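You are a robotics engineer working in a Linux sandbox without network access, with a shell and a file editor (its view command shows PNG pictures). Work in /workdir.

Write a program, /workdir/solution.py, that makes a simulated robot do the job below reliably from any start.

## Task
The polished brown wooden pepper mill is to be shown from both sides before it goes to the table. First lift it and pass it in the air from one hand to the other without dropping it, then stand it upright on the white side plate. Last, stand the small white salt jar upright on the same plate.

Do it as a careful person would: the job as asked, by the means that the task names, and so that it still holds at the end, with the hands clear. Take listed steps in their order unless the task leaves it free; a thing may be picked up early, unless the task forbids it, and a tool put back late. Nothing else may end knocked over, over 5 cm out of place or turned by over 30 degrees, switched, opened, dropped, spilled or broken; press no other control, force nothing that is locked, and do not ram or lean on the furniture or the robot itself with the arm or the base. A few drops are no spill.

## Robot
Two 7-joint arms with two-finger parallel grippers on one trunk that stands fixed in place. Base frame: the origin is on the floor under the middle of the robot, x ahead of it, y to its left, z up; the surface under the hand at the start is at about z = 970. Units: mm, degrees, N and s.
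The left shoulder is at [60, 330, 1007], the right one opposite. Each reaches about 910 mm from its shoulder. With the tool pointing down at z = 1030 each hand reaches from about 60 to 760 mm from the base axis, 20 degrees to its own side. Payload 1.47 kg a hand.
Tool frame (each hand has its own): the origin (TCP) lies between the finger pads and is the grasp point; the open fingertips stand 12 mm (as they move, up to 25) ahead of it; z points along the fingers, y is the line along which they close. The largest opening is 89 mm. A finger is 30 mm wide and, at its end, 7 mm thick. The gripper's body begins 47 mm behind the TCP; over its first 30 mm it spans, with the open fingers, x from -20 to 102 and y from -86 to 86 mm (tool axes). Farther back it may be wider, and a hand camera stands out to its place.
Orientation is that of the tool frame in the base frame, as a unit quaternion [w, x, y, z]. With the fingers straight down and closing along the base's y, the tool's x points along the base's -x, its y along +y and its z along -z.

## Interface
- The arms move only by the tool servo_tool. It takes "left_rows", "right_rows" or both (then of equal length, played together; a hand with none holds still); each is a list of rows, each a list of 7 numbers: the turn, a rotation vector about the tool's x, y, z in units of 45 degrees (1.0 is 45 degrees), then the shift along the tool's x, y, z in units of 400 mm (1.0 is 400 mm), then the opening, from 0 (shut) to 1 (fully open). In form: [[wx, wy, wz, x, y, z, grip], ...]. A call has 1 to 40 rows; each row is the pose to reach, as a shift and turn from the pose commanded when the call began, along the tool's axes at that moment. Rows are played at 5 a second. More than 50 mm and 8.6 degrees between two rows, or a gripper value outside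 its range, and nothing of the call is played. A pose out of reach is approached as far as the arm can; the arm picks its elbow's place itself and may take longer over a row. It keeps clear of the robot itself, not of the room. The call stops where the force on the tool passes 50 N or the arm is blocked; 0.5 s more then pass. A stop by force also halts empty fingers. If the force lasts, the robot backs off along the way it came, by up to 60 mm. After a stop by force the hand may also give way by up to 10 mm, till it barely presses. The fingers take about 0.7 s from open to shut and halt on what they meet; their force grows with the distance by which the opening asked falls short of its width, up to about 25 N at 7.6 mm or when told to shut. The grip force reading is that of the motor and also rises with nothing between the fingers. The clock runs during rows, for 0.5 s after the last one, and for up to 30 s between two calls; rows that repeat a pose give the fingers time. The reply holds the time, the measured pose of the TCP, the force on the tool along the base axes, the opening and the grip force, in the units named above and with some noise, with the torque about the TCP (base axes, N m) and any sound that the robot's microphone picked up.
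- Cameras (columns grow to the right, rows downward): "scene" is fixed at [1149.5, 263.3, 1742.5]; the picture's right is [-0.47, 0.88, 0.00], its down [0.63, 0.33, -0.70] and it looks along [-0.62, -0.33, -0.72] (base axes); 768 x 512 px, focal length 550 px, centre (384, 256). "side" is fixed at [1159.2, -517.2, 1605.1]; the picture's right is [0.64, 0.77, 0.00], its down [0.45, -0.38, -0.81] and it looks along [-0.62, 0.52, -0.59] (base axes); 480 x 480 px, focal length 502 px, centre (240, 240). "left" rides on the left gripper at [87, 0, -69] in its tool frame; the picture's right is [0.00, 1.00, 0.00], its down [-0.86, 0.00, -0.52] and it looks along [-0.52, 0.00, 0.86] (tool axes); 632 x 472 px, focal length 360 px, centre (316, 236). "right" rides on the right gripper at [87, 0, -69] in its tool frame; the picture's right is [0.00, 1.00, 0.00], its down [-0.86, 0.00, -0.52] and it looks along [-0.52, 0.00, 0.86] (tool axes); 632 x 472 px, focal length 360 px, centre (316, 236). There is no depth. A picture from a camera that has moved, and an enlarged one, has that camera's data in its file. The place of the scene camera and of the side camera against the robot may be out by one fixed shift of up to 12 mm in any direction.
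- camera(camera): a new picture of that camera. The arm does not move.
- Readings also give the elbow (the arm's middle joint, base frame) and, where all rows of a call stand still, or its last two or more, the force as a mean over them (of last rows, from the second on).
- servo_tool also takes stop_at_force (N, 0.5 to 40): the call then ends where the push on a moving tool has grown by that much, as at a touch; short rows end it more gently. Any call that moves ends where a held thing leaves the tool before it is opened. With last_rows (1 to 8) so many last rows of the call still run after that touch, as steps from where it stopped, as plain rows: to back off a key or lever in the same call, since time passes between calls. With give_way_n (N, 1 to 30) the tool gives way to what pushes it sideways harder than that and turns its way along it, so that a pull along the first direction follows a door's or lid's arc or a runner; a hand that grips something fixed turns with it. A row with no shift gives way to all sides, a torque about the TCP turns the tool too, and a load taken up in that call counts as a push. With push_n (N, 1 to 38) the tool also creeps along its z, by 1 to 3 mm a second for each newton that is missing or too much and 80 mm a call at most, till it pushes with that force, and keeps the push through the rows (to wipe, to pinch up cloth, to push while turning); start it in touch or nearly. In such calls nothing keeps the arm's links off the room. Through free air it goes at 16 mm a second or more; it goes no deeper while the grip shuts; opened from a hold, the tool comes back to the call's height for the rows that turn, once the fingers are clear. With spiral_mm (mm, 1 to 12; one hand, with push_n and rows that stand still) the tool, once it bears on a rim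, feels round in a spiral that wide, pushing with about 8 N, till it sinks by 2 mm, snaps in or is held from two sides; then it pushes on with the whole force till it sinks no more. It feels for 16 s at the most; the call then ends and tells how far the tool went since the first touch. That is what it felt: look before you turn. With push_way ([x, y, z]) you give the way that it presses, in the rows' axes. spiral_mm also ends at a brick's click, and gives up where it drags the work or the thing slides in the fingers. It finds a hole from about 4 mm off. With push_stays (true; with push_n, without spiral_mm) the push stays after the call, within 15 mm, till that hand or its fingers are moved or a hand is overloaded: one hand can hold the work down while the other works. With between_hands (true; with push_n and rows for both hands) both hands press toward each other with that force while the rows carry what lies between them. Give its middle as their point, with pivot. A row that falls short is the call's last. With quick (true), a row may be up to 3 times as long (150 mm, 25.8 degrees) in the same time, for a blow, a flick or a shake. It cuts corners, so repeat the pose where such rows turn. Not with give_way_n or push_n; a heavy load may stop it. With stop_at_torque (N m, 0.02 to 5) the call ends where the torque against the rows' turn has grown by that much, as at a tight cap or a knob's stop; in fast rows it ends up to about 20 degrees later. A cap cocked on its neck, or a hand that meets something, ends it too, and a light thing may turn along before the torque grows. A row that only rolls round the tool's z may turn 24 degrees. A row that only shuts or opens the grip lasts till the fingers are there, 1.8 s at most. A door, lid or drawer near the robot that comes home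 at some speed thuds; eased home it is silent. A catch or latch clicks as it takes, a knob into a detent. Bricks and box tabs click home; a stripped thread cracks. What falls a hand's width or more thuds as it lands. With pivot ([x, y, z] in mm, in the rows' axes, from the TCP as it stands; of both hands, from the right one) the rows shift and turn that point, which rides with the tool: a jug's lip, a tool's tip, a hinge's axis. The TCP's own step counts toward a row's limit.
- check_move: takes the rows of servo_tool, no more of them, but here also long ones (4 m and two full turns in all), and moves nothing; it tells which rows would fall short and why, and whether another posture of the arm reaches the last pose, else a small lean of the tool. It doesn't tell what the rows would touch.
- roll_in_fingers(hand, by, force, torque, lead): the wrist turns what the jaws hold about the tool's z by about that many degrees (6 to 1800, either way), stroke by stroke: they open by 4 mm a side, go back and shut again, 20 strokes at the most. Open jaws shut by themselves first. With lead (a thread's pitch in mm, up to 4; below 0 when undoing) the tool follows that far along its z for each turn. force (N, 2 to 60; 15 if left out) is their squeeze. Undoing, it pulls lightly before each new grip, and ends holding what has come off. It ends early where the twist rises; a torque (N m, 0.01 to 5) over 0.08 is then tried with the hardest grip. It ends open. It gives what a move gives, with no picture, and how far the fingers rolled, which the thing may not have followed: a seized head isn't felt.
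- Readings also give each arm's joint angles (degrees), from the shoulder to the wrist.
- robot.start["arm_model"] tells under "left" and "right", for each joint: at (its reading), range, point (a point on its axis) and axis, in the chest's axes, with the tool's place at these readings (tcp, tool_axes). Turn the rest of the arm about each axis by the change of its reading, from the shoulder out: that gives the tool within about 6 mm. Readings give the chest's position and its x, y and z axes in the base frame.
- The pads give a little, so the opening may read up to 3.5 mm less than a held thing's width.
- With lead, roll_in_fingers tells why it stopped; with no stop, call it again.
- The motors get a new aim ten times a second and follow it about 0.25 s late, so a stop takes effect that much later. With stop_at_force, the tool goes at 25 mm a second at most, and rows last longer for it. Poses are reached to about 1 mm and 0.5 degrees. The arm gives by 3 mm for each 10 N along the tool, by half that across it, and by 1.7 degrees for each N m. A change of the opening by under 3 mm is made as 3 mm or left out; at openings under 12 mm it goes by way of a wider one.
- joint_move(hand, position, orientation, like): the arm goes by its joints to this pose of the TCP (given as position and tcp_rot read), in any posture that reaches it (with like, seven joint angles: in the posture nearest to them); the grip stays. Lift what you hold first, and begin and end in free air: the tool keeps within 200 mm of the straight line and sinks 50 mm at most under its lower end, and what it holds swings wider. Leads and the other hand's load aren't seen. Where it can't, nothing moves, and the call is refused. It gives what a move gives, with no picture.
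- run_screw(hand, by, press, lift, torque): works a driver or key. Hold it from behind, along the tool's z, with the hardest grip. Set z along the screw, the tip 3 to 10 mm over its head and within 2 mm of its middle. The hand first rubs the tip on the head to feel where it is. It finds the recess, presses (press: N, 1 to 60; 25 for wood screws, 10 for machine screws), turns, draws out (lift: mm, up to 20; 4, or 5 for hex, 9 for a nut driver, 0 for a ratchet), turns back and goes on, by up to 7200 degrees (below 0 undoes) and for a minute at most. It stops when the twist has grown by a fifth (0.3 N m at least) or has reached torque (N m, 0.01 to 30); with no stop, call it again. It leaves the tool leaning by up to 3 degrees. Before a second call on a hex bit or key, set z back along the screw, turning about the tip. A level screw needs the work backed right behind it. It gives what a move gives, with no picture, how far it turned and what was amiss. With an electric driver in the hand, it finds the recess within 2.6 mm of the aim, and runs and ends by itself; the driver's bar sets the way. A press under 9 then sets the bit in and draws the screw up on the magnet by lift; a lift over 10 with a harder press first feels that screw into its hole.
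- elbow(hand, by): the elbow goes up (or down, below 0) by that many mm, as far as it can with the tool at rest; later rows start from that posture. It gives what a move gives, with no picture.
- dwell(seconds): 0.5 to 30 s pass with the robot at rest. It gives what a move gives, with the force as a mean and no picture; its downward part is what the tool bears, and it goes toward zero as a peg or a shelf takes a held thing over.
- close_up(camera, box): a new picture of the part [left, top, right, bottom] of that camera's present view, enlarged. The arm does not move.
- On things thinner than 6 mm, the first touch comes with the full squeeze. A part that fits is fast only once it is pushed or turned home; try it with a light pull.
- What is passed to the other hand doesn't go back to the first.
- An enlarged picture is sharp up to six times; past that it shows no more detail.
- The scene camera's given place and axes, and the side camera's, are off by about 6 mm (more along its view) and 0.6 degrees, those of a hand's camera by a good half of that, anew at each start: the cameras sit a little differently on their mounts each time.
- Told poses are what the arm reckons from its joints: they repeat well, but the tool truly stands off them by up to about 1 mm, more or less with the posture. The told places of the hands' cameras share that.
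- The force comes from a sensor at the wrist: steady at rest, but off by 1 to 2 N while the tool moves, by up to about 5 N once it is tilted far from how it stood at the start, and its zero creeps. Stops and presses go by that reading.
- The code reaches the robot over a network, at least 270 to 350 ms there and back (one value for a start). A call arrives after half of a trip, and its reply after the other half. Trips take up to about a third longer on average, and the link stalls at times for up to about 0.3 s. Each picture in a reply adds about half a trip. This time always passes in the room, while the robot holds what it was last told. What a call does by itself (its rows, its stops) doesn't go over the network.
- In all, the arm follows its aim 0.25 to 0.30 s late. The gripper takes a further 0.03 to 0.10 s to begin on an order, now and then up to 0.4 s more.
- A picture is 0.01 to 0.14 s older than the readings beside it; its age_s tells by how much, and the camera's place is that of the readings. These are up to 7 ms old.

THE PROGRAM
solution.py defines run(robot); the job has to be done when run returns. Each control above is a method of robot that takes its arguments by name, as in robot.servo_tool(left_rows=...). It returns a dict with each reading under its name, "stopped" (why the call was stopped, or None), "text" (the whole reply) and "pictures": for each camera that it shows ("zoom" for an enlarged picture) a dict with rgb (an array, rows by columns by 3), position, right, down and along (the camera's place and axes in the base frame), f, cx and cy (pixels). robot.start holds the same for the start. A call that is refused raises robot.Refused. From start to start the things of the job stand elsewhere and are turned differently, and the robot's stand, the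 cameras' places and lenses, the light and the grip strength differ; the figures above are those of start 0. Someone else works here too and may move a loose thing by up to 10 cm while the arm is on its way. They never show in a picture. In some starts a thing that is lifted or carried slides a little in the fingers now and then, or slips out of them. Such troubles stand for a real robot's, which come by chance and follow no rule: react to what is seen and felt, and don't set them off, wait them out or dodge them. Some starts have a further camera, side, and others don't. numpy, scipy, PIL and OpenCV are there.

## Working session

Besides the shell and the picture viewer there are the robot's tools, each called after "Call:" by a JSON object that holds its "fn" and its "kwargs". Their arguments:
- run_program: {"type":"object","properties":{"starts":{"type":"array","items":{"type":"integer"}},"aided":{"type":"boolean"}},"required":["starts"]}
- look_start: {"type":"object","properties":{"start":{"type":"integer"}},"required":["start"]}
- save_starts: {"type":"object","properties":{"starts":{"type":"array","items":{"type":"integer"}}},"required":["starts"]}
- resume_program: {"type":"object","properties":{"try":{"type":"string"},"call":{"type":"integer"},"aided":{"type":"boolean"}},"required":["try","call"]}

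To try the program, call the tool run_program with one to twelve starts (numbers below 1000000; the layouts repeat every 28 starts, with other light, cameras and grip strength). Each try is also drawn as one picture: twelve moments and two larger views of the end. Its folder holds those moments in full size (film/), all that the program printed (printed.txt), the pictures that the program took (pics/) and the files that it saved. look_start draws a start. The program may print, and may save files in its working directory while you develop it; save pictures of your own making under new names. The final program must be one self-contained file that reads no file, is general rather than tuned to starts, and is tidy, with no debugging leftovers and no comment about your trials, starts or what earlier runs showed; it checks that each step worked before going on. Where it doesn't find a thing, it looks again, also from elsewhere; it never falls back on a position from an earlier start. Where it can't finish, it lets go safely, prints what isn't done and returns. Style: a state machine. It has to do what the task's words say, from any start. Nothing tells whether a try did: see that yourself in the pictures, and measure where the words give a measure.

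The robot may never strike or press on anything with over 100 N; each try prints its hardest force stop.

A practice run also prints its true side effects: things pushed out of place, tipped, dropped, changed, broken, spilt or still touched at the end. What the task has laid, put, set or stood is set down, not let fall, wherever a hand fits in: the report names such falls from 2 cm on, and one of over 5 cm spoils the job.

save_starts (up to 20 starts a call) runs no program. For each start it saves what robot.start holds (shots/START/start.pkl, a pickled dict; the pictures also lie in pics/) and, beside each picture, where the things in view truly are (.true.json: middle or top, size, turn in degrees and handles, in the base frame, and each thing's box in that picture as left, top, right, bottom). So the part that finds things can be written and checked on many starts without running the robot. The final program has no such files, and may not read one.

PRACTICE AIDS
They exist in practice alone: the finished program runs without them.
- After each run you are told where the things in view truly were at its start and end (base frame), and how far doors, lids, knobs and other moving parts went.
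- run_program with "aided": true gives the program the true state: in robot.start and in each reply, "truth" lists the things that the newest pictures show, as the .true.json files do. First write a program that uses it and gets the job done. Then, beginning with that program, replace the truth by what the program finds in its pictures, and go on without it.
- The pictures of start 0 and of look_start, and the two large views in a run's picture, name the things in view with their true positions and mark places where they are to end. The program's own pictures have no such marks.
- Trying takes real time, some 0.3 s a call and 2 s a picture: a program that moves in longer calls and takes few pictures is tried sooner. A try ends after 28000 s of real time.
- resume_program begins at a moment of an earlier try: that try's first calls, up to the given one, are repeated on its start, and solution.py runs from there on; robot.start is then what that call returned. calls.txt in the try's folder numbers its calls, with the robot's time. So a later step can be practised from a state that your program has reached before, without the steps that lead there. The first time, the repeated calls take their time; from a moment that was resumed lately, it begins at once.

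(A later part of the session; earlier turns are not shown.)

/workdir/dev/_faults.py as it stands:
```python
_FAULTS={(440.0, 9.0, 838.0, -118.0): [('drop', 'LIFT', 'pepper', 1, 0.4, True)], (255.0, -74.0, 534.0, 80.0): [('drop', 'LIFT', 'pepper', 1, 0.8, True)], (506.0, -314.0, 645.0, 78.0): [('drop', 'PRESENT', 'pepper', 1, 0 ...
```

```bash
cd /workdir && cat src/e_plan.py src/f_view.py src/g_find.py src/h_scene.py
```

```text
# ---------------------------------------------------------------------------------------------
# Planning
# ---------------------------------------------------------------------------------------------

LEAST_ROOM = 6.0


def room_cost(room, scale):
    """The cost of coming this near to something."""
    return np.where(room < LEAST_ROOM, np.inf, 6 * np.exp(-np.maximum(room, 0) / scale))


@dataclass
class Plan:
    cost: float
    transit: np.ndarray
    way: np.ndarray


class Planner:
    """Picks the best of several ways by playing them through on the arm's model.

    A way is a series of tool poses. The first is reached by a free transit and the others by
    straight legs, on which the hand may touch the thing that it is after.
    """

    TRANSIT_STEPS = 14
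    LEG_STEPS = 3
    BOW = 110.0
    SHORTLIST = 60
    UPPER_ARM_SPHERES = 7

    def __init__(self, rig):
        self.rig = rig

    def best(self, side, ways, bias, things, target, load):
        """The cheapest way from where the arm is that also keeps off the other arm, or None."""
        hopes = self.foresee(side, ways, things, target) + bias
        shortlist = np.argsort(hopes)[:self.SHORTLIST]
        ways, bias = ways[shortlist], np.broadcast_to(bias, len(hopes))[shortlist]
        costs, transits, centres, radii = self.simulate(side, ways, things, self.rig.joints(side), target, load)
        costs += np.tile(bias, len(costs) // len(ways))
        other, other_radii = self.rig.spheres(OTHER[side])
        best = None
        for k in np.argsort(costs):
            if costs[k] >= (best.cost if best else np.inf):
                break
            gaps = cdist(centres[k].reshape(-1, 3), other) - other_radii
            room = (gaps.min(axis=1).reshape(-1, len(radii)) - radii).min(axis=1)
            cost = costs[k] + self.tightness(room[None], 20)[0]
            if cost < (best.cost if best else np.inf):
                best = Plan(cost, transits[k], ways[k % len(ways)])
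        return best

    def foresee(self, side, ways, things, target=None):
        """The cost of each way for an arm that comes to it in an easy posture."""
        return self.simulate(side, ways, things, None, target, None)[0]

    def foresee_beside(self, side, ways, things, shape, poses):
        """The same for each of several poses in which a further thing may come to stand."""
        costs, _, centres, radii = self.simulate(side, ways, things, None, None, None)
        rooms = (shape.gap(pose, centres, radii).min(axis=-1) for pose in poses)
        return np.array([costs + self.tightness(room, 12) for room in rooms])

    def simulate(self, side, ways, things, start, target, load):
        arm = self.rig.arms[side]
        easy = arm.posture(ways[:, 0])
        if start is None:
            start, transits = easy, ways[:, :1]
        else:
            transits = self.transits(arm, start, easy, ways[:, 0])
            ways = np.tile(ways, (len(transits) // len(ways), 1, 1, 1))
        shares = np.linspace(0, 1, self.LEG_STEPS + 1)[1:]
        legs = [blend(ways[:, k, None], ways[:, k + 1, None], shares) for k in range(ways.shape[1] - 1)]
        paths = np.concatenate([transits] + legs, axis=1)
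        joints = arm.follow(start, paths)
        centres, radii = arm.spheres(joints, FULL_OPENING)

        free = transits.shape[1]
        room = (centres[..., 2] - radii - TABLE_Z)[..., self.UPPER_ARM_SPHERES:].min(axis=-1)
        for shape, pose in things.items():
            part = slice(free if shape is target else None)
            room[:, part] = np.minimum(room[:, part], shape.gap(pose, centres[:, part], radii).min(axis=-1))
        costs = self.tightness(room, 12) + self.tightness(room[:, :free], 25) + self.strain(arm, joints, paths)
        if load is not None:
            costs += self.risk_to_load(load, transits, things)
        return costs, transits, centres, radii

    def transits(self, arm, start, easy, goals):
        """For each goal a swing by the joints and a straight line, each also bowed up and to both sides."""
        shares = np.linspace(0, 1, self.TRANSIT_STEPS + 1)[1:]
        swings = arm.forward(start + (easy - start)[:, None] * shares[:, None])[0]
        swings[:, -1] = goals
        lines = blend(arm.forward(start)[0], goals[:, None], shares)
        direct = np.concatenate([swings, lines])
        aside = unit(np.cross(origin_of(direct[:, -1:] - direct[:, :1]), UP))
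        bow = self.BOW * np.sin(np.pi * shares)[:, None] ** 0.7
        return np.concatenate([direct] + [shifted(direct, bow * way) for way in (UP, aside, -aside)])

    def tightness(self, room, scale):
        """The cost of the least room along each path. The first step may start out tight."""
        return room_cost((room + np.pad([LEAST_ROOM], (0, room.shape[1] - 1))).min(axis=1), scale)

    @staticmethod
    def strain(arm, joints, paths):
        """The cost of nearing the joints' ends, of a twisted or stretched arm and of going far."""
        degrees = np.degrees(joints)
        spare = np.degrees(np.minimum(joints - arm.low, arm.high - joints)).min(axis=(1, 2))
        bend = degrees[:, :, 3].min(axis=1)
        twist = np.abs(degrees[:, -1, [2, 4]]) @ [1 / 80, 1 / 150]
        steps = np.abs(np.diff(degrees, axis=1)).max(axis=2, initial=0)
        travel = np.linalg.norm(np.diff(origin_of(paths), axis=1), axis=2).sum(axis=1)
        costs = 3 * np.exp(-spare / 10) + 2 * np.exp((30 - bend) / 12) + twist ** 2 + steps.sum(axis=1) / 300 + travel / 1500
        fails = (arm.miss(joints, paths).max(axis=1) > 3) | (spare < 1) | (steps.max(axis=1, initial=0) > 45)
        return np.where(fails, np.inf, costs)

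    def risk_to_load(self, load, transits, things):
        poses = transits @ load.in_hand
        centres, radii = load.shape.spheres(poses)
        room = (centres[..., 2] - radii - TABLE_Z).min(axis=-1)
        for other, pose in things.items():
            room = np.minimum(room, other.gap(pose, centres, radii).min(axis=-1))
        return self.tightness(room, 15) + lean(poses).max(axis=1) / 30


# ---------------------------------------------------------------------------------------------
# Seeing
# ---------------------------------------------------------------------------------------------

class View:
    """One picture, which tells how well it bears out a thing in any pose."""

    CONTRAST_UNIT = np.float32([0.35, 0.14, 0.2])
    CHANCE_MATCH = 0.3

    def __init__(self, picture, on_hand, wood=None):
        self.eye = np.array(picture["position"], float)
        self.axes = np.array([picture["right"], picture["down"], picture["along"]], float)
        self.focal = picture["f"]
        self.centre = np.array([picture["cx"], picture["cy"]]) - 0.5
        self.on_hand = on_hand
        logs = np.log(cv2.GaussianBlur(np.float32(picture["rgb"]), (0, 0), 0.7) + 6)
        self.colours = logs @ np.float32([[1 / 3, 1, 0], [1 / 3, -1, 1], [1 / 3, 0, -1]])
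        self.clear_to = np.full(logs.shape[:2], np.inf, np.float32)
        self.wood = self.table_colour() if wood is None else wood
        self.colours -= self.wood

    def project(self, points):
        seen = (points - self.eye) @ self.axes.T
        depths = np.maximum(seen[..., 2], 1.0)
        return np.float32(self.centre + self.focal * seen[..., :2] / depths[..., None]), np.float32(depths)

    def sample(self, pixels):
        return cv2.remap(self.colours, pixels, None, cv2.INTER_LINEAR, borderMode=cv2.BORDER_REPLICATE)

    def shows(self, pixels, depths):
        return cv2.remap(self.clear_to, pixels, None, cv2.INTER_NEAREST) > depths

    def error(self, point):
        """By how much the camera's mounting is apt to misplace this point."""
        return (0.55 if self.on_hand else 1.0) * np.hypot(6, 0.0105 * np.linalg.norm(point - self.eye))

    def table_colour(self):
        x, y = combinations(np.arange(400, 851, 10), np.arange(-250, 251, 10))
        pixels, depths = self.project(np.column_stack([x, y, np.full_like(x, TABLE_Z)])[None])
        return np.median(self.sample(pixels)[self.shows(pixels, depths)], axis=0)

    def blocked_by(self, bodies):
        """This view without what lies in or behind some bodies, each given as spheres."""
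        centres, radii = (np.concatenate(part) for part in zip(*bodies))
        pixels, depths = self.project(centres)
        sizes = self.focal * radii * np.linalg.norm(centres - self.eye, axis=1) / depths ** 2 + 2
        view = copy.copy(self)
        view.clear_to = self.clear_to.copy()
        for k in np.argsort(radii - depths):
            if depths[k] > 1.5 * radii[k] and np.abs(pixels[k]).max() < 5000:
                cv2.circle(view.clear_to, pixels[k].astype(int).tolist(), int(sizes[k]), float(depths[k] - radii[k]), -1)
        return view

    def edges(self, lines, slack):
        """The pixels of lines, how clearly an edge runs there, and their lengths, all and in sight."""
        pixels, depths = self.project(lines)
        tangents = np.gradient(pixels, axis=1)
        lengths = np.linalg.norm(tangents, axis=-1) + 1e-6
        along = tangents * (np.maximum(slack * self.focal / depths, 1.3) / lengths)[..., None]
        across = along[..., ::-1] * np.float32([-1, 1])
        step, ripple = (np.sum(((self.sample(pixels + way) - self.sample(pixels - way)) / self.CONTRAST_UNIT) ** 2, axis=-1)
                        for way in (across, along))
        in_sight = self.shows(pixels + across, depths) & self.shows(pixels - across, depths)
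        return pixels, (step - ripple) / (step + ripple + 0.2), lengths, lengths * in_sight

    def match(self, shape, poses, slack):
        """For each pose, how well the picture fits the thing there and what share of it is in sight."""
        outline, *seams = (self.edges(line, slack) for line in shape.lines(poses, self.eye))
        pixels, edges, lengths, weights = outline
        middle = np.sum(pixels * lengths[..., None], axis=1) / lengths.sum(axis=1)[:, None]
        fill = weighted_mean(shape.likeness(self.sample(0.7 * pixels + 0.3 * middle[:, None])), weights)
        share = weights.sum(axis=1) / lengths.sum(axis=1)
        for _, seam_edges, _, seam_weights in seams:
            edges, weights = np.hstack([edges, seam_edges]), np.hstack([weights, 2 * seam_weights])
        return weighted_mean(edges, weights) * fill ** 0.4, share

    def evidence(self, shape, poses, slack):
        """For each pose: above 0 where the picture speaks for it, below where against, else 0."""
        pixels, depths = self.project(transform(poses, shape.probes))
        in_sight = self.shows(pixels, depths)
        fits, shares = np.zeros(len(poses)), in_sight.mean(axis=1)
        promising = np.flatnonzero(weighted_mean(shape.likeness(self.sample(pixels)), in_sight) > 0.15)
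        for first in range(0, len(promising), 1000):
            some = promising[first:first + 1000]
            fits[some], shares[some] = self.match(shape, poses[some], slack)
        return (fits - self.CHANCE_MATCH) * np.interp(shares, [0.25, 0.55], [0, 1])


@dataclass
class Sighting:
    pose: np.ndarray
    evidence: float
    error: float


class Finder:
    """Locates one thing in several views at once, allowing each camera its mounting error."""

    DOUBT = 0.03  # The evidence that makes a pose less likely by a factor of e.
    FINE, COARSE = 4.0, 8.0

    def __init__(self, shape, views):
        self.shape = shape
        self.views = views

    def scan(self, variants, axes, reach, step):
        """Shifts variants of a pose over a grid; gives the poses and each view's evidence for them."""
        ticks = [step * np.arange(-(limit // step), limit // step + 1) for limit in reach]
        shifts = np.stack(np.meshgrid(*ticks, indexing="ij"), axis=-1) @ axes
        poses = shifted(variants[:, None, None, None], shifts)
        fields = []
        for view in self.views:
            field = np.reshape([view.evidence(self.shape, some.reshape(-1, 4, 4), 0.75 * step) for some in poses],
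                               poses.shape[:4])
            steps = view.error(origin_of(variants[0])) / step
            penalty = -self.DOUBT / 2 * (np.arange(-int(3 * steps), int(3 * steps) + 1) / steps) ** 2
            for layout in ((1, -1, 1, 1), (1, 1, -1, 1), (1, 1, 1, -1)):
                field = grey_dilation(field, structure=penalty.reshape(layout), mode="nearest")
            fields.append(field)
        return poses, np.array(fields)

    def conclude(self, poses, fields, unlikeliness=0.0):
        total = fields.sum(axis=0) - self.DOUBT * unlikeliness
        weights = np.exp((total - total.max()) / self.DOUBT).ravel()
        mean = weights @ poses.reshape(-1, 16) / weights.sum()
        pose = thing_pose(mean[[3, 7, 11]], mean[[2, 6, 10]])
        support = fields.reshape(len(fields), -1)[:, total.argmax()]
        errors = np.array([view.error(origin_of(pose)) for view in self.views])
        return Sighting(pose, support.sum(), (np.sum(errors[support > 0.05] ** -2) + 1e-4) ** -0.5)

    def standing_near(self, foot):
        return self.conclude(*self.scan(thing_pose(foot)[None], np.eye(3), (40, 40, 0), self.FINE))

    def lying_near(self, pose):
        swings, tips = combinations([-10, -5, 0, 5, 10], [-8, 0, 8])
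        middle = self.shape.middle(pose)
        level = heading(bearing(axis_of(pose)))
        variants = turned(thing_pose(middle - level * self.shape.height / 2, level), middle,
                          np.outer(swings, UP) + np.outer(tips, np.cross(UP, level)))
        poses, fields = self.scan(variants, np.eye(3), (28, 28, 12), self.FINE)
        afloat = self.shape.middle(poses)[..., 2] - self.shape.radius - TABLE_Z
        return self.conclude(poses, fields, np.abs(afloat) / np.where(afloat > -3, 8, 1))

    def in_hand(self, tool, expected):
        """A held thing can slide and swing only in the plane between the pads."""
        swings = np.arange(-30, 31, 5)
        variants = turned(expected, origin_of(tool), np.outer(swings, tool[:3, 1]))
        poses, fields = self.scan(variants, tool[:3, :3].T, (28, 16, 28), self.FINE)
        slides = (origin_of(poses) - origin_of(variants)[:, None, None, None]) @ tool[:3, :3]
        unlikeliness = np.sum((slides / [8, 1, 8]) ** 2, axis=-1) + (swings[:, None, None, None] / 8) ** 2
        return self.conclude(poses, fields, 3 * np.sqrt(0.2 + unlikeliness))

    def likely_places(self, lying, count=3):
        """The poses on the table, well apart, that the views speak for most."""
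        if lying:
            axes = heading(np.arange(0, 360, 12))
            variants = thing_pose(WORK_MIDDLE + UP * self.shape.radius - axes * self.shape.height / 2, axes)
        else:
            variants = thing_pose(WORK_MIDDLE)[None]
        poses, fields = self.scan(variants, np.eye(3), WORK_REACH, self.COARSE)
        poses, total = poses.reshape(-1, 4, 4), fields.sum(axis=0).ravel()
        for _ in range(count):
            best = poses[total.argmax()]
            yield best
            total[level_distance(origin_of(poses), origin_of(best)) < 45] = -np.inf


@dataclass
class Load:
    shape: Shape
    in_hand: np.ndarray
    setbacks: int = 0


class Scene:
    """Where the things are, as far as the pictures and the hands tell."""

    GLIMPSED, FOUND, CERTAIN = 0.15, 0.35, 0.7
    EMPTY_OPENING = 8.0

    def __init__(self, rig):
        self.rig = rig
        self.places = {}
        self.errors = {}
        self.marks = {}
        self.loads = {}
        self.seen = set()
        self.views = {}
        self.study(rig.readings["pictures"], thorough=False)

    def held(self):
        return {load.shape: self.rig.tool(side) @ load.in_hand for side, load in self.loads.items()}

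    def obstacles(self, side):
        """The things that one arm has to keep off: all but its own load."""
        own = self.loads[side].shape if side in self.loads else None
        return {shape: pose for shape, pose in {**self.places, **self.held()}.items() if shape is not own}

    def look(self, thorough=False):
        """Looks with every camera and tells whether anything has moved."""
        return self.study(self.rig.pictures(), thorough)

    def study(self, pictures, thorough):
        for name, picture in pictures.items():
            self.views[name] = View(picture, name in SIDES, self.views[name].wood if name in self.views else None)
        self.seen = set(self.held())
        moved = False
        for shape in SHAPES:
            sighting = None if shape in self.seen else self.sight(shape, thorough)
            if sighting:
                self.seen.add(shape)
                moved |= self.note(shape, sighting)
        return moved

    def finder(self, shape, without=None):
        things = {**self.places, **self.held()}
        bodies = [self.rig.spheres(side) for side in SIDES]
        bodies += [other.spheres(pose) for other, pose in things.items() if other not in (shape, PLATE)]
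        return Finder(shape, [view.blocked_by(bodies) for name, view in self.views.items() if name != without])

    def sight(self, shape, thorough):
        """Seeks a thing where it was, then standing anywhere and, to be thorough, lying anywhere."""
        finder = self.finder(shape)
        again, elsewhere = None, []
        if shape in self.places:
            again = self.sight_near(finder, self.places[shape])
            stayed = level_distance(origin_of(again.pose), origin_of(self.places[shape])) < 25
            if stayed and again.evidence > (self.CERTAIN if thorough else self.FOUND):
                return again
        for lying in (False, True) if thorough and shape in (MILL, SALT) else (False,):
            if all(sighting.evidence < self.CERTAIN for sighting in elsewhere):
                elsewhere += [self.sight_near(finder, pose) for pose in finder.likely_places(lying)]
        best = max(elsewhere, key=lambda sighting: sighting.evidence)
        if again and stayed and again.evidence > max(self.GLIMPSED, best.evidence - self.GLIMPSED):
            return again
        return best if best.evidence > self.FOUND else None

    def sight_near(self, finder, pose):
        if not is_upright(pose):
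            return finder.lying_near(pose)
        foot = origin_of(pose).copy()
        foot[2] = TABLE_Z if finder.shape is PLATE else self.ground_under(foot)
        return finder.standing_near(foot)

    def ground_under(self, point):
        away = level_distance(point, origin_of(self.places[PLATE])) if PLATE in self.places else np.inf
        return TABLE_Z + (PLATE.top_at(away) if away < PLATE.radius else 0)

    def note(self, shape, sighting):
        """Merges a sighting with what was known, and tells whether it is news."""
        pose, error = sighting.pose, sighting.error
        old, old_error = self.places.get(shape), self.errors.get(shape)
        news = (old is None or angle_between(axis_of(old), axis_of(pose)) > 10
                or np.linalg.norm(shape.middle(old) - shape.middle(pose)) > 3 * np.hypot(error, old_error))
        if not news:
            mean = (pose * old_error ** 2 + old * error ** 2) / (old_error ** 2 + error ** 2)
            pose, error = thing_pose(origin_of(mean), axis_of(mean)), min(error, old_error)
        self.places[shape], self.errors[shape] = pose, error
        self.marks[shape] = np.append(shape.middle(pose)[:2], TABLE_Z)
        return bool(news)

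    def inspect_load(self, side):
        """Finds from the other cameras' last pictures how a load has slid in the fingers."""
        load, tool = self.loads[side], self.rig.tool(side)
        sighting = self.finder(load.shape, without=side).in_hand(tool, tool @ load.in_hand)
        if sighting.evidence > self.GLIMPSED:
            load.in_hand = self.between_jaws(side, sighting.pose)

    def between_jaws(self, side, pose):
        """A pose in the frame of the tool, whose jaws centre what they hold."""
        in_hand = np.linalg.inv(self.rig.tool(side)) @ pose
        return thing_pose(origin_of(in_hand) * [1, 0, 1], axis_of(in_hand) * [1, 0, 1])

    def take(self, side, shape, pose):
        self.loads[side] = Load(shape, self.between_jaws(side, pose))
        self.places.pop(shape, None)

    def leave(self, side):
        """Notes a load as standing where the hand has it."""
        load = self.loads.pop(side)
        foot = origin_of(self.rig.tool(side) @ load.in_hand)
        self.places[load.shape] = thing_pose([foot[0], foot[1], self.ground_under(foot)])
        self.errors[load.shape] = 4.0

    def drop_lost_loads(self):
        """Forgets the loads that have left the fingers, and gives their shapes."""
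        empty = [side for side in self.loads if self.rig.opening(side) < self.EMPTY_OPENING]
        return [self.loads.pop(side).shape for side in empty]

    def is_on_plate(self, shape, margin=0.0):
        """Whether a thing's middle lies within the plate's rim by this much."""
        if shape not in self.places or PLATE not in self.places:
            return False
        away = level_distance(shape.middle(self.places[shape]), origin_of(self.places[PLATE]))
        return away < PLATE.radius - margin

    def stands_on_plate(self, shape):
        return self.is_on_plate(shape, shape.radius + 16) and is_upright(self.places[shape])
```

```bash
cd /workdir && cat src/i_ways.py src/j_hands.py
```

```text
# ---------------------------------------------------------------------------------------------
# Ways to do each step
# ---------------------------------------------------------------------------------------------

STAND_OFF = 85.0
HOVER_Z = TABLE_Z + 250
CARRY_Z = TABLE_Z + 135
SPOT_RADII = {MILL: [37.0], SALT: [37.0, 45.0]}
HOPELESS = 50.0
AZIMUTHS = np.arange(-75, 76, 15)
SPREADS = np.array([150.0, 165.0, 180.0])

# A lookout of the right hand is its place, its inward turn and its pitch. The left's is the mirror image.
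HOME = ((340, -330, 1370), 30, 25)
OTHER_LOOKOUTS = (((480, -170, 1370), 10, 40), ((380, -90, 1400), 20, 70), ((600, -380, 1350), 70, 35))


@dataclass(frozen=True)
class Grip:
    """How far above its foot a thing is taken, how steeply, and how far short of its axis.

    The hand's camera is on the side of the thing's top, unless the grip is flipped.
    """

    height: float
    pitch: float
    short: float
    cost: float = 0.0
    flipped: bool = False

    def pose(self, thing, direction):
        axis = axis_of(thing)
        square = unit(direction - (direction @ axis)[..., None] * axis)
        point = origin_of(thing) + self.height * axis
        pose = backed(tool_pose(point, square, self.pitch, axis), self.short)
        return pose * [-1, -1, 1, 1] if self.flipped else pose

    def in_hand(self):
        return np.linalg.inv(self.pose(np.eye(4), heading(0.0)))


MILL_HEAD, MILL_BODY = Grip(142, 35, 3, 0.3), Grip(78, 18, 3, 4.0)
STANDING_GRIPS = {MILL: (Grip(142, 45, 3), Grip(142, 55, 3, 0.3), MILL_HEAD, MILL_BODY),
                  SALT: (Grip(50, 45, 4), Grip(50, 35, 4, 0.3), Grip(50, 60, 4, 0.5), Grip(50, 20, 4, 3.0))}
LYING_GRIPS = {MILL: (Grip(78, 18, 9), Grip(142, 35, 10, 0.5), Grip(142, 8, 9, 0.5), Grip(142, -12, 9, 1.0),
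                      Grip(142, 35, 10, 1.0, flipped=True)),
               SALT: (Grip(46, 16, 9), Grip(44, 32, 10), Grip(46, 45, 11, 1.0, flipped=True))}


@dataclass(frozen=True)
class Hold:
    shape: Shape
    side: str
    grip: Grip

    def passed_on(self):
        """The other hand's hold on the mill, at the end that this one leaves free."""
        by_head = self.grip.height == MILL_HEAD.height
        return Hold(self.shape, OTHER[self.side], MILL_BODY if by_head else MILL_HEAD)


def holding(feet, azimuths, in_hand):
    """The tool poses, facing these ways, that hold a load upright with its foot at these points."""
    tool = np.linalg.inv(in_hand)
    return make_pose(feet, UP, heading(azimuths - bearing(axis_of(tool)))) @ tool


def lifted(tool, thing):
    """The tool raised to where it can set off with a thing. A lying one rises as it is righted."""
    level = CARRY_Z if is_upright(thing) else TABLE_Z + 85
    return raised(tool, max(level - origin_of(thing)[2], 0))


def without(things, *shapes):
    return {shape: pose for shape, pose in things.items() if shape not in shapes}


def crowding(shape, feet, things, scale):
    """The cost of standing a thing at these points, for its nearness to other things."""
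    room = np.full(len(feet), np.inf)
    for other, pose in things.items():
        room = np.minimum(room, other.gap(pose, feet + UP * shape.radius, shape.radius))
    return room_cost(room, scale)


class Tactics:
    """Lists the ways in which each step could be done, and settles on hands and grips."""

    def __init__(self, rig, scene, planner):
        self.rig = rig
        self.scene = scene
        self.planner = planner

    def outward(self, side, point):
        return bearing(point - self.rig.arms[side].shoulder)

    def lookout(self, side, place, inward, pitch):
        """A pose above everything from which a hand's camera sees the table."""
        mirror = self.rig.arms[side].mirror
        return tool_pose(np.multiply(place, [1, mirror, 1]), heading(mirror * inward), pitch)

    def table_points(self):
        """Points between the places where things have been, which are thus on the table, with costs."""
        marks = np.array(list(self.scene.marks.values()))
        middle = marks.mean(axis=0)
        points = np.vstack([middle] + [middle + share * (marks - middle) for share in (0.35, 0.7, 1)])
        return points, level_distance(points, middle) / 200

    def table_spots(self, shape):
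        """Points for a foot on the table, with costs."""
        points, costs = self.table_points()
        return points, costs + crowding(shape, points, self.scene.places, 40)

    def plate_spots(self, shape):
        """Points for a foot on the plate, with costs. Those of the mill allow for the jar to come."""
        centre = origin_of(self.scene.places[PLATE]) + UP * PLATE.FLOOR_HEIGHT
        radii, turns = combinations(SPOT_RADII[shape], np.arange(0, 360, 30))
        spots = centre + radii[:, None] * heading(turns)
        costs = (radii - radii[0]) / 4 + crowding(shape, spots, without(self.scene.places, shape, PLATE), 8)
        if shape is MILL and SALT in self.scene.places:
            costs += self.hindrance(spots)
        return spots, costs

    def hindrance(self, spots):
        """For the mill on each of these spots, the cost of then bringing the jar to another of them."""
        things, mills = without(self.scene.places, MILL), thing_pose(spots)
        nearness = np.array([crowding(SALT, spots, {MILL: mill}, 8) for mill in mills])
        least = np.full(len(spots), HOPELESS)
        for hold in self.holds(SALT, SIDES):
            ways, picks = self.place_ways(hold.side, hold.grip.in_hand(), spots)
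            placing = self.planner.foresee_beside(hold.side, ways, without(things, SALT), MILL, mills)
            least = np.minimum(least, self.taking(hold, things) + (placing + nearness[:, picks]).min(axis=1))
        return least

    def pick_ways(self, hold):
        """Ways to hover, stand off, grasp and lift."""
        thing = self.scene.places[hold.shape]
        if is_upright(thing):
            directions, hover = heading(self.outward(hold.side, origin_of(thing)) + AZIMUTHS), HOVER_Z
        else:
            directions, hover = np.outer([-0.2, 0, 0.2], np.cross(axis_of(thing), UP)) - UP, TABLE_Z
        poses = hold.grip.pose(thing, directions)
        before = backed(poses, STAND_OFF)
        return np.stack([at_least(before, hover), before, poses, lifted(poses, thing)], axis=1)

    def offer_ways(self, hold):
        """Ways to hold the mill out and back off from it, with costs that include the other arm's."""
        taker = hold.passed_on()
        mirror = self.rig.arms[taker.side].mirror
        points, costs = self.table_points()
        costs += np.minimum(crowding(MILL, points, self.scene.places, 50), 6) / 6
        picks, azimuths, spreads = combinations(range(len(points)), -mirror * np.arange(45, 121, 15), SPREADS)
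        feet = points[picks] + UP * (CARRY_Z - TABLE_Z)
        offered = holding(feet, azimuths, self.scene.loads[hold.side].in_hand)
        taken = holding(feet, azimuths + mirror * spreads, taker.grip.in_hand())
        taking = np.stack([backed(taken, STAND_OFF), taken], axis=1)
        costs = costs[picks] + (180 - spreads) / 40
        costs += self.planner.foresee(taker.side, taking, self.scene.places)
        return np.stack([offered, backed(offered, STAND_OFF)], axis=1), costs

    def take_ways(self, taker):
        """Ways to stand off from the mill and take it from across the first hand, with costs."""
        first = bearing(axis_of(self.rig.tool(OTHER[taker.side])))
        directions = heading(first + self.rig.arms[taker.side].mirror * SPREADS)
        poses = taker.grip.pose(self.scene.held()[MILL], directions)
        return np.stack([backed(poses, STAND_OFF), poses], axis=1), (180 - SPREADS) / 40

    def place_ways(self, side, in_hand, spots):
        """Ways to hover, stand a load on a spot, back off and rise, and the index of each one's spot."""
        picks, turns = combinations(range(len(spots)), AZIMUTHS)
        feet = spots[picks]
        poses = holding(feet, self.outward(side, feet) + turns, in_hand)
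        above, after = raised(poses, CARRY_Z - feet[:, 2]), backed(poses, STAND_OFF)
        return np.stack([above, poses, after, at_least(after, HOVER_Z)], axis=1), picks

    def holds(self, shape, sides):
        grips = STANDING_GRIPS if is_upright(self.scene.places[shape]) else LYING_GRIPS
        return [Hold(shape, side, grip) for side in sides for grip in grips[shape]]

    def taking(self, hold, things):
        return hold.grip.cost + self.planner.foresee(hold.side, self.pick_ways(hold), things, hold.shape).min()

    def best_hold(self, shape, sides, passing, setbacks):
        """The hand and grip with which taking a thing and standing it on the plate go best."""
        spots, costs = self.plate_spots(shape)

        def effort(hold):
            last = hold.passed_on() if passing else hold
            ways, picks = self.place_ways(last.side, last.grip.in_hand(), spots)
            placing = self.planner.foresee(last.side, ways, without(self.scene.places, shape)) + costs[picks]
            return self.taking(hold, self.scene.places) + placing.min(initial=2 * HOPELESS) + 1.5 * setbacks.count(hold)

        return min(self.holds(shape, sides), key=effort)
# ---------------------------------------------------------------------------------------------
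# Checked moves
# ---------------------------------------------------------------------------------------------

FAST, STEADY, SLOW, WARY, CREEPING = 42.0, 28.0, 16.0, 5.0, 1.6  # mm a row


class Trouble(Exception):
    """A step has not gone as it should."""


class NoWay(Trouble):
    """An arm has no clear way to where it should go."""


class Hands:
    """Moves, grips and looks, each of which raises Trouble unless it has gone well."""

    def __init__(self, rig, scene, planner):
        self.rig = rig
        self.scene = scene
        self.planner = planner
        self.at_a_thing = set()

    def free(self):
        return [side for side in SIDES if side not in self.scene.loads]

    def check_loads(self):
        lost = self.scene.drop_lost_loads()
        if lost:
            raise Trouble(f"the {lost[0].name} has slipped out of the fingers")

    def look(self, needed=None):
        """Looks with every camera, for what is held too, and tells whether a thing at rest has moved."""
        moved = self.scene.look()
        self.check_loads()
        if needed and needed not in self.scene.seen:
            raise Trouble(f"the {needed.name} is not where it was")
        for side in list(self.scene.loads):
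            self.scene.inspect_load(side)
        return moved

    def move(self, side, path, stride):
        stopped = self.rig.move(side, path, stride)
        self.check_loads()
        if stopped:
            raise Trouble(f"the {side} arm was stopped: {stopped}")

    def travel(self, side, ways, costs=0.0, target=None):
        """Takes a hand to the beginning of the best of several ways, and gives that way."""
        load = self.scene.loads.get(side)
        plan = self.planner.best(side, ways, costs, self.scene.obstacles(side), target, load)
        if plan is None:
            raise NoWay(f"the {side} arm finds no clear way")
        self.move(side, plan.transit, STEADY if load else FAST)
        return plan.way

    def go_to(self, side, pose):
        if np.linalg.norm(origin_of(self.rig.tool(side)) - origin_of(pose)) > 20:
            self.travel(side, pose[None, None])

    def reach(self, side, path, stride):
        self.at_a_thing.add(side)
        self.move(side, path, stride)

    def shut(self, hold, pose):
        self.rig.set_grip(hold.side, 0)
        self.check_loads()
        opening = self.rig.opening(hold.side)
        if abs(opening - hold.shape.width_at(hold.grip.height)) > 7:
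            raise Trouble(f"the {hold.side} hand has shut to {opening:.0f} mm, not on the {hold.shape.name}")
        self.scene.take(hold.side, hold.shape, pose)

    def open(self, side):
        if self.rig.opening(side) < FULL_OPENING - 3:
            self.rig.set_grip(side, 1)
        self.check_loads()
        if self.rig.opening(side) < FULL_OPENING - 15:
            raise Trouble(f"the {side} hand has not opened")

    def touch_down(self, side, landing):
        """Lowers a load till it is felt to stand. A touch well above the ground has to repeat."""
        self.move(side, at_least(landing, self.rig.level(side)), SLOW)
        self.rig.move(side, raised(landing, 25), WARY, stop_at_force=6)
        self.check_loads()
        for _ in range(4):
            before = self.rig.level(side)
            touched = self.rig.move(side, raised(landing, -15), CREEPING, stop_at_force=3)
            self.check_loads()
            level = self.rig.level(side)
            if touched and (level - origin_of(landing)[2] < 6 or before - level < 2.5):
                return
        raise Trouble(f"the {self.scene.loads[side].shape.name} was not felt to touch down")

    def release(self, side):
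        self.scene.leave(side)
        self.withdraw(side)

    def withdraw(self, side, distance=STAND_OFF, level=HOVER_Z):
        """Opens a hand and, if it is at a thing, backs it off and raises it."""
        self.open(side)
        if side in self.at_a_thing:
            self.at_a_thing.remove(side)
            clear = backed(self.rig.tool(side), distance)
            self.move(side, clear, SLOW)
            if origin_of(clear)[2] < level:
                self.move(side, at_least(clear, level), STEADY)
```

```bash
cd /workdir && cat src/k_job.py; cat dev/spy.py; cat dev/build.py
```

```text
# ---------------------------------------------------------------------------------------------
# The job
# ---------------------------------------------------------------------------------------------

class State(Enum):
    SURVEY = auto()
    SEARCH = auto()
    CHOOSE = auto()
    APPROACH = auto()
    GRASP = auto()
    LIFT = auto()
    PRESENT = auto()
    TAKE_OVER = auto()
    LET_GO = auto()
    CARRY = auto()
    SET_DOWN = auto()
    PUT_ASIDE = auto()
    RECOVER = auto()
    GIVE_UP = auto()
    END = auto()


class Job:
    """The state machine. Each state is the method of its name, which returns the next state."""

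    MOST_STEPS = 150
    MOST_SETBACKS = 12
    MOST_LEAN = 8.0

    def __init__(self, robot):
        self.failures = (Trouble, robot.Refused)
        self.rig = Rig(robot)
        self.scene = Scene(self.rig)
        planner = Planner(self.rig)
        self.tactics = Tactics(self.rig, self.scene, planner)
        self.hands = Hands(self.rig, self.scene, planner)
        self.sought = set(SHAPES)
        self.hold = None
        self.direction = None
        self.landing = None
        self.receiver = None
        self.set_on_plate = set()
        self.setbacks = []

    def run(self):
        state, steps = State.SURVEY, 0
        while state is not State.END:
            steps += 1
            if steps > self.MOST_STEPS or len(self.setbacks) > self.MOST_SETBACKS:
                state = State.GIVE_UP
            try:
                state = getattr(self, state.name.lower())()
            except self.failures as trouble:
                print(f"Trouble in {state.name}: {trouble}")
                self.setbacks.append(self.hold)
                state = State.RECOVER
        self.report()

    def report(self):
        undone = [] if self.receiver else ["passing the pepper mill to the other hand"]
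        undone += [f"standing the {shape.name} on the plate" for shape in self.pending()]
        if undone:
            print(f"Not done: {'; '.join(undone)}.")
        else:
            print("Done: the pepper mill was passed, and it stands on the plate with the salt jar.")

    def pending(self):
        done = {shape for shape in self.set_on_plate if self.scene.stands_on_plate(shape)}
        return [shape for shape in (MILL, SALT) if shape not in done]

    def park(self, sides):
        """Takes hands home, the higher one first. One that is in the other's way is waited for."""
        sides = sorted(sides, key=self.rig.level, reverse=True)
        for side in sides:
            with suppress(NoWay):
                self.hands.go_to(side, self.tactics.lookout(side, *HOME))
        for side in sides:
            self.hands.go_to(side, self.tactics.lookout(side, *HOME))

    def travel_to_set_down(self, spots, costs):
        side = self.hold.side
        ways, picks = self.tactics.place_ways(side, self.scene.loads[side].in_hand, spots)
        return self.hands.travel(side, ways, costs[picks])[1]

    # The states ------------------------------------------------------------------------------

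    def survey(self):
        """Takes the free hands out of the way and looks the table over."""
        self.park(self.hands.free())
        self.scene.look(thorough=True)
        return State.SEARCH if self.sought - self.scene.seen else State.CHOOSE

    def search(self):
        """Looks from other places for what was not seen, and forgets what is not found."""
        missing = self.sought - self.scene.seen
        for lookout, side in product(OTHER_LOOKOUTS, self.hands.free()):
            if missing:
                with suppress(NoWay):
                    self.hands.go_to(side, self.tactics.lookout(side, *lookout))
                    self.scene.look(thorough=True)
                    missing -= self.scene.seen
                self.park([side])
        for shape in missing - {SPICE}:
            print(f"The {shape.name} is nowhere to be seen.")
            self.scene.places.pop(shape, None)
        return State.CHOOSE

    def choose(self):
        """Settles on a thing, a hand and a grip. A jar on the plate has to make way for the mill."""
        self.sought.discard(SPICE)
        if PLATE not in self.scene.places:
            return State.GIVE_UP
        if self.scene.loads:
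            return State.LIFT
        if not self.pending():
            return State.END
        shape = self.pending()[0]
        if shape not in self.scene.places:
            return State.GIVE_UP
        if self.scene.is_on_plate(SALT):
            shape = SALT
        self.set_on_plate.discard(shape)
        sides = [self.receiver] if shape is MILL and self.receiver else SIDES
        passing = shape is MILL and not self.receiver
        self.hold = self.tactics.best_hold(shape, sides, passing, self.setbacks)
        return State.APPROACH

    def approach(self):
        """Brings the hand over the thing and makes sure that it is still there."""
        shape, side = self.hold.shape, self.hold.side
        self.park([OTHER[side]])
        way = self.hands.travel(side, self.tactics.pick_ways(self.hold), target=shape)
        self.direction = axis_of(way[0])
        return State.CHOOSE if self.hands.look(shape) else State.GRASP

    def grasp(self):
        """Moves in by stages, with a look after each, and shuts the fingers."""
        shape, side, grip = self.hold.shape, self.hold.side, self.hold.grip
        for distance, stride in ((STAND_OFF, STEADY), (0, SLOW)):
            pose = grip.pose(self.scene.places[shape], self.direction)
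            self.hands.reach(side, backed(pose, distance), stride)
            if self.hands.look(shape):
                self.hands.withdraw(side, STAND_OFF - distance)
                return State.CHOOSE
        thing = self.scene.places[shape]
        self.hands.reach(side, grip.pose(thing, self.direction), SLOW)
        self.hands.shut(self.hold, thing)
        return State.LIFT

    def lift(self):
        """Raises the load. One that is out of turn, or keeps giving trouble as it is held, goes aside."""
        shape, side = self.hold.shape, self.hold.side
        self.hands.move(side, lifted(self.rig.tool(side), self.scene.held()[shape]), SLOW)
        if shape is not self.pending()[0] or self.scene.loads[side].setbacks > 1:
            return State.PUT_ASIDE
        return State.PRESENT if shape is MILL and not self.receiver else State.CARRY

    def present(self):
        """Holds the mill upright over the table, where the other hand can get at it."""
        self.hands.travel(self.hold.side, *self.tactics.offer_ways(self.hold))
        self.hands.look()
        return State.PRESENT if lean(self.scene.held()[MILL]) > self.MOST_LEAN else State.TAKE_OVER

    def take_over(self):
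        """Shuts the other hand on the mill while the first still holds it."""
        taker = self.hold.passed_on()
        way = self.hands.travel(taker.side, *self.tactics.take_ways(taker), target=MILL)
        self.hands.look()
        mill = self.scene.held()[MILL]
        pose = taker.grip.pose(mill, axis_of(way[0]))
        self.hands.reach(taker.side, [backed(pose, STAND_OFF / 2), pose], SLOW)
        self.hands.shut(taker, mill)
        return State.LET_GO

    def let_go(self):
        """Opens the first hand, once the second is sure of the mill, and takes it away."""
        giver = self.hold.side
        self.rig.wait(0.5)
        self.hands.check_loads()
        self.scene.loads.pop(giver, None)
        self.hands.open(giver)
        self.hold = self.hold.passed_on()
        self.receiver = self.hold.side
        self.hands.withdraw(giver, level=TABLE_Z)
        self.park([giver])
        return State.CARRY

    def carry(self):
        """Brings the load over its spot on the plate, and looks at both."""
        shape, side = self.hold.shape, self.hold.side
        landing = self.travel_to_set_down(*self.tactics.plate_spots(shape))
        spot = origin_of(landing @ self.scene.loads[side].in_hand) - origin_of(self.scene.places[PLATE])
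        if self.hands.look(PLATE) or lean(self.scene.held()[shape]) > self.MOST_LEAN:
            return State.CARRY
        foot = origin_of(self.scene.places[PLATE]) + spot
        self.landing = holding(foot, bearing(axis_of(landing)), self.scene.loads[side].in_hand)
        return State.SET_DOWN

    def set_down(self):
        """Lowers the load till it stands, and opens the hand if it is upright and nothing has moved."""
        shape, side = self.hold.shape, self.hold.side
        self.hands.touch_down(side, self.landing)
        if self.hands.look(PLATE) or lean(self.scene.held()[shape]) > self.MOST_LEAN:
            return State.LIFT
        self.hands.release(side)
        self.set_on_plate.add(shape)
        return State.SURVEY

    def put_aside(self):
        """Stands the load on a free part of the table."""
        landing = self.travel_to_set_down(*self.tactics.table_spots(self.hold.shape))
        self.hands.touch_down(self.hold.side, landing)
        self.hands.release(self.hold.side)
        return State.SURVEY

    def recover(self):
        """Lets things come to rest, takes stock of the hands and draws the empty ones back."""
        for side, load in self.scene.loads.items():
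            load.setbacks += 1
            self.rig.set_grip(side, 0)
        self.rig.wait(2.0)
        self.scene.drop_lost_loads()
        if any(side != self.hold.side for side in self.scene.loads):
            return State.LET_GO
        for side in self.hands.free():
            self.hands.withdraw(side)
        return State.SURVEY

    def give_up(self):
        """Sets down what is held, on a free place or else right below, and clears the hands."""
        with suppress(*self.failures):
            if self.recover() is State.LET_GO:
                self.let_go()
            if self.scene.loads:
                self.lift()
                self.put_aside()
        for side, load in list(self.scene.loads.items()):
            with suppress(*self.failures):
                tool = self.rig.tool(side)
                self.hands.touch_down(side, raised(tool, TABLE_Z - origin_of(tool @ load.in_hand)[2]))
                self.hands.release(side)
        with suppress(*self.failures):
            self.park(self.hands.free())
        return State.END


def run(robot):
    Job(robot).run()
import pickle as _pickle, builtins as _builtins, time as _time, traceback as _tb
_LOG=[]
def print(*a):
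    s=' '.join(str(x) for x in a); _LOG.append(s); _builtins.print(s[:160])
def _note(*a): _LOG.append(' '.join(str(x) for x in a))
class Spy:
    def __init__(s, robot): s.r=robot; s.start=robot.start; s.Refused=robot.Refused; s.log=[('start',{},robot.start,'')]; s.last=dict(robot.start); s.tag=''; s.n=0; s.truth={}; s.hook=None; s.learn(robot.start)
    def learn(s,r):
        for t in r.get('truth',[]): s.truth[t['name']]=t
    def __getattr__(s,name):
        def f(**kw):
            if s.hook: kw=s.hook(name,kw) or kw
            r=getattr(s.r,name)(**kw); s.n+=1; s.last={**s.last,**r}; s.learn(r)
            e=dict(s.last); e['pictures']={k:{**v,'rgb':cv2.imencode('.png',v['rgb'],[cv2.IMWRITE_PNG_COMPRESSION,1])[1]} for k,v in r.get('pictures',{}).items()}
            s.log.append((name,kw,e,s.tag))
            if name in('servo_tool','dwell'):
                for h in SIDES:
                    if name=='dwell' or h+'_rows' in kw:
                        _note(f"  #{s.n} {name} {h} t={r['time_s']} p={r[h+'_position']} q={[round(v) for v in r[h+'_joint angles']]} F={r[h+'_force']} w={r[h+'_grip_width']} g={r[h+'_grasp_force']} stop={r['stopped']}", [l for l in r['text'].split('\n') if 'sound' in l or 'hear' in l or 'note' in l] or '')
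            return r
        return f
_SPY=None; _JOB=None
def _wrap(cls,name,after=None,before=None):
    old=getattr(cls,name)
    def f(self,*a,**k):
        if before: before(self,*a,**k)
        t=_time.process_time(); r=old(self,*a,**k)
        if after: after(self,r,_time.process_time()-t,*a,**k)
        return r
    setattr(cls,name,f)
def _state(nm):
    def b(self): _SPY.tag=nm; _note(f'== {nm} #{_SPY.n} t={_SPY.last["time_s"]}',self.hold and (self.hold.shape.name,self.hold.side,self.hold.grip))
    return b
for _s in State:
    if _s is not State.END: _wrap(Job,_s.name.lower(),before=_state(_s.name))
def _vs(sh,pose):
    t=_SPY.truth.get(sh.name)
    return f"truth-diff {np.round(sh.middle(pose)-t['centre']).tolist()} tilt {t['tilt']}" if t else ''
def _sight(self,r,dt,shape,thorough):
    _note(f'   see {shape.name}:', 'NONE' if r is None else f'{np.round(shape.middle(r.pose)).tolist()} ax {np.round(axis_of(r.pose),2).tolist() if not is_upright(r.pose) else ""} ev {r.evidence:.2f} err {r.error:.1f} '+_vs(shape,r.pose), f'{dt:.1f}s')
_wrap(Scene,'sight',_sight)
_wrap(Scene,'note',lambda self,r,dt,shape,s:r and _note('   NEWS',shape.name))
_wrap(Finder,'in_hand',lambda self,r,dt,tool,e:_note(f'   inhand {self.shape.name} ev {r.evidence:.2f} shift {np.round(self.shape.middle(r.pose)-self.shape.middle(e),1).tolist()} swing {angle_between(axis_of(r.pose),axis_of(e)):.1f} tilt {angle_between(axis_of(r.pose),UP):.1f}',_vs(self.shape,r.pose),f'{dt:.1f}s'))
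_wrap(Planner,'best',lambda self,r,dt,side,ways,*a,**k:_note(f'   plan {side} of {len(ways)}:',r and f'cost {r.cost:.1f} az {bearing(axis_of(r.way[0])):.0f} at {np.round(origin_of(r.way[0])).tolist()}',f'{dt:.1f}s'))
_wrap(Tactics,'best_hold',lambda self,r,dt,*a:_note('   hold',r.shape.name,r.side,r.grip,f'{dt:.1f}s'))
_SETUP=[]
def run(robot):
    global _SPY,_JOB
    _SPY=Spy(robot)
    try:
        _JOB=Job(_SPY)
        for f in _SETUP: f(_JOB)
        _JOB.run()
    except Exception: print(_tb.format_exc()[-700:]); _note(_tb.format_exc())
    finally:
        _pickle.dump(_SPY.log,open('log.pkl','wb')); open('dbg.txt','w').write('\n'.join(_LOG))
"""python dev/build.py [harness files...]  -> solution.py"""
import sys
parts=['a_head','c_arm','b_shapes','d_rig','e_plan','f_view','g_find','h_scene','i_ways','j_hands','k_job']
text='\n\n\n'.join(open(f'src/{p}.py').read().strip('\n') for p in parts)+'\n'
for h in sys.argv[1:]: text+='\n\n'+open(h).read()
open('solution.py','w').write(text)
```

```bash
cd /workdir && cat dev/f1.py; cat dev/mkfault.py; ls dev; cat dev/fault*.py | head -150
```

```text
F={0:[('drop','LIFT','pepper',1,0.4,True)],
   1:[('drop','LIFT','pepper',1,0.8,True)],
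   2:[('drop','PRESENT','pepper',1,0.5,True)],
   3:[('drop','CARRY','pepper',1,0.4,True)],
   4:[('drop','CARRY','pepper',1,0.9,True)],
   5:[('drop','SET_DOWN','pepper',2,0.4,True)],
   6:[('drop','LIFT','salt',1,0.8,True)],
   7:[('drop','CARRY','salt',1,0.5,True)],
   8:[('drop','CARRY','salt',1,0.3,True)],
   9:[('drop','SET_DOWN','salt',2,0.2,True)],
   10:[('drop','PRESENT','pepper',1,0.7,True),('noside',)],
   11:[('drop','CARRY','salt',1,0.45,True),('noside',)]}
"""python dev/mkfault.py spec.py : spec has F={start:[faults]}"""
import sys,json,glob,subprocess
exec(open(sys.argv[1]).read())
T={}
for s,f in F.items():
    t={}
    for p in glob.glob(f'shots/{s%28}/pics/*.true.json'):
        d=json.load(open(p)); d=d if isinstance(d,list) else d.get('things',d)
        for x in d: t[x['name']]=x['centre']
    T[tuple(t['pepper mill'][:2]+t['side plate'][:2])]=f
assert len(T)==len(F)
open('dev/_faults.py','w').write('_FAULTS='+repr(T)+'\n')
subprocess.run(['python','dev/build.py','dev/spy.py','dev/fault.py','dev/_faults.py']); print(list(F))
_faults.py
base.py
build.py
colstat.py
crop.py
crops.py
data.py
e1.py
e2.py
e3.py
ed.py
ev1.py
ev1s.py
ev2.py
ev2s.py
ev3.py
ev3s.py
ev4.py
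ev4s.py
ev5.py
ev5s.py
f1.py
fake.py
fault.py
fitprof.py
fk1.py
job0.py
kin.py
lib.py
logs.py
mkfault.py
mont.py
ov1.py
ov2.py
pairs.py
prof.py
slides.py
spy.py
summ.py
t1.py
t2.py
t3.py
v1.py
v2.py
zs.py
# ---- dev only: fault injection (aided runs). _FAULTS is appended by dev/mkfault.py ----
def _drop(job,state,shape,nth,frac,moving=False,times=1):
    """Opens the fingers for a moment in the nth move of a state."""
    old=job.rig.play; st={'n':0,'left':times,'tag':None}
    def play(side,rows,**o):
        load=job.scene.loads.get(side)
        if st['left'] and _SPY.tag==state and load and load.shape.name.startswith(shape) and np.abs(np.array(rows)[:,:6]).max()>0:
            st['n']+=1
            if st['n']==nth:
                st['left']-=1; st['n']=0; k=max(1,int(frac*len(rows))); g=(job.rig.opening(side)+10)/89
                tail=rows[k:k+3] if moving and k+3<=len(rows) else [rows[k-1]]*3
                rows=(rows[:k]+[r[:6]+[g] for r in tail]+[tail[-1][:6]+[0]]*2)[-40:]
                _note('   FAULT drop',state,shape); old(side,rows); return 'the held thing left the tool'
        return old(side,rows,**o)
    job.rig.play=play
def _lie(job,shape,off,state,nth,holding=None):
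    """A thing is believed to be elsewhere until the nth look of a state."""
    sh=[s for s in SHAPES if s.name.startswith(shape)][0]; st={'n':0,'on':True}; off=np.array([*off,0.])
    scene=job.scene; scene.places[sh]=shifted(scene.places[sh],off); old=scene.sight
    def sight(s,thorough):
        if s is sh and st['on']:
            if _SPY.tag==state and job.hold.shape.name.startswith(holding or shape): st['n']+=1
            if st['n']<nth: return Sighting(scene.places[sh],1.5,3.0)
            st['on']=False; _note('   FAULT moved',shape)
        return old(s,thorough)
    scene.sight=sight
def _slide(job,state,shape,up,swing):
    """On entering a state the load is believed to sit otherwise in the hand."""
    name=state.lower(); old=getattr(job,name); st={'on':True}
    def f():
        side=job.hold.side; load=job.scene.loads.get(side)
        if st['on'] and load and load.shape.name.startswith(shape):
            st['on']=False; load.in_hand=turned(shifted(load.in_hand,up*axis_of(load.in_hand)),np.zeros(3),np.array([0,swing,0.]))
            _note('   FAULT slide',state,shape,up,swing)
        return old()
    setattr(job,name,f)
def _blind(job,shape,state,looks):
    st={'left':looks,'on':state is None}; old=job.scene.sight
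    if state is None: [job.scene.places.pop(s) for s in SHAPES if s.name.startswith(shape)]
    def sight(s,thorough):
        st['on']|=_SPY.tag==state
        if st['on'] and st['left'] and s.name.startswith(shape):
            st['left']-=1; _note('   FAULT blind',shape); return None
        return old(s,thorough)
    job.scene.sight=sight
def _grip(job,grips):
    for shape,k in grips.items():
        sh=[s for s in SHAPES if s.name.startswith(shape)][0]; STANDING_GRIPS[sh]=(STANDING_GRIPS[sh][k],)
def _noside(job): pass
def _mine(start):
    c=[t['centre'] for t in start['truth'] if t['name'] in('pepper mill','side plate')]
    return _FAULTS[min(_FAULTS,key=lambda k:min(np.hypot(k[0]-p[0],k[1]-p[1]) for p in c)+min(np.hypot(k[2]-p[0],k[3]-p[1]) for p in c))]
_spy_run=run
def run(robot):
    faults=_mine(robot.start); print('FAULTS',faults)
    if ('noside',) in faults: robot.start['pictures'].pop('side')
    for f in faults: _SETUP.append(lambda job,f=f:globals()['_'+f[0]](job,*f[1:]))
    _spy_run(robot)
```

```bash
cd /workdir && mkdir -p backup && cp -r src backup/src_013 && python dev/mkfault.py dev/f1.py && ls
```

```text
[0, 1, 2, 3, 4, 5, 6, 7, 8, 9, 10, 11]
backup
dev
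pics
runs
shots
solution.py
src
start0
view
```

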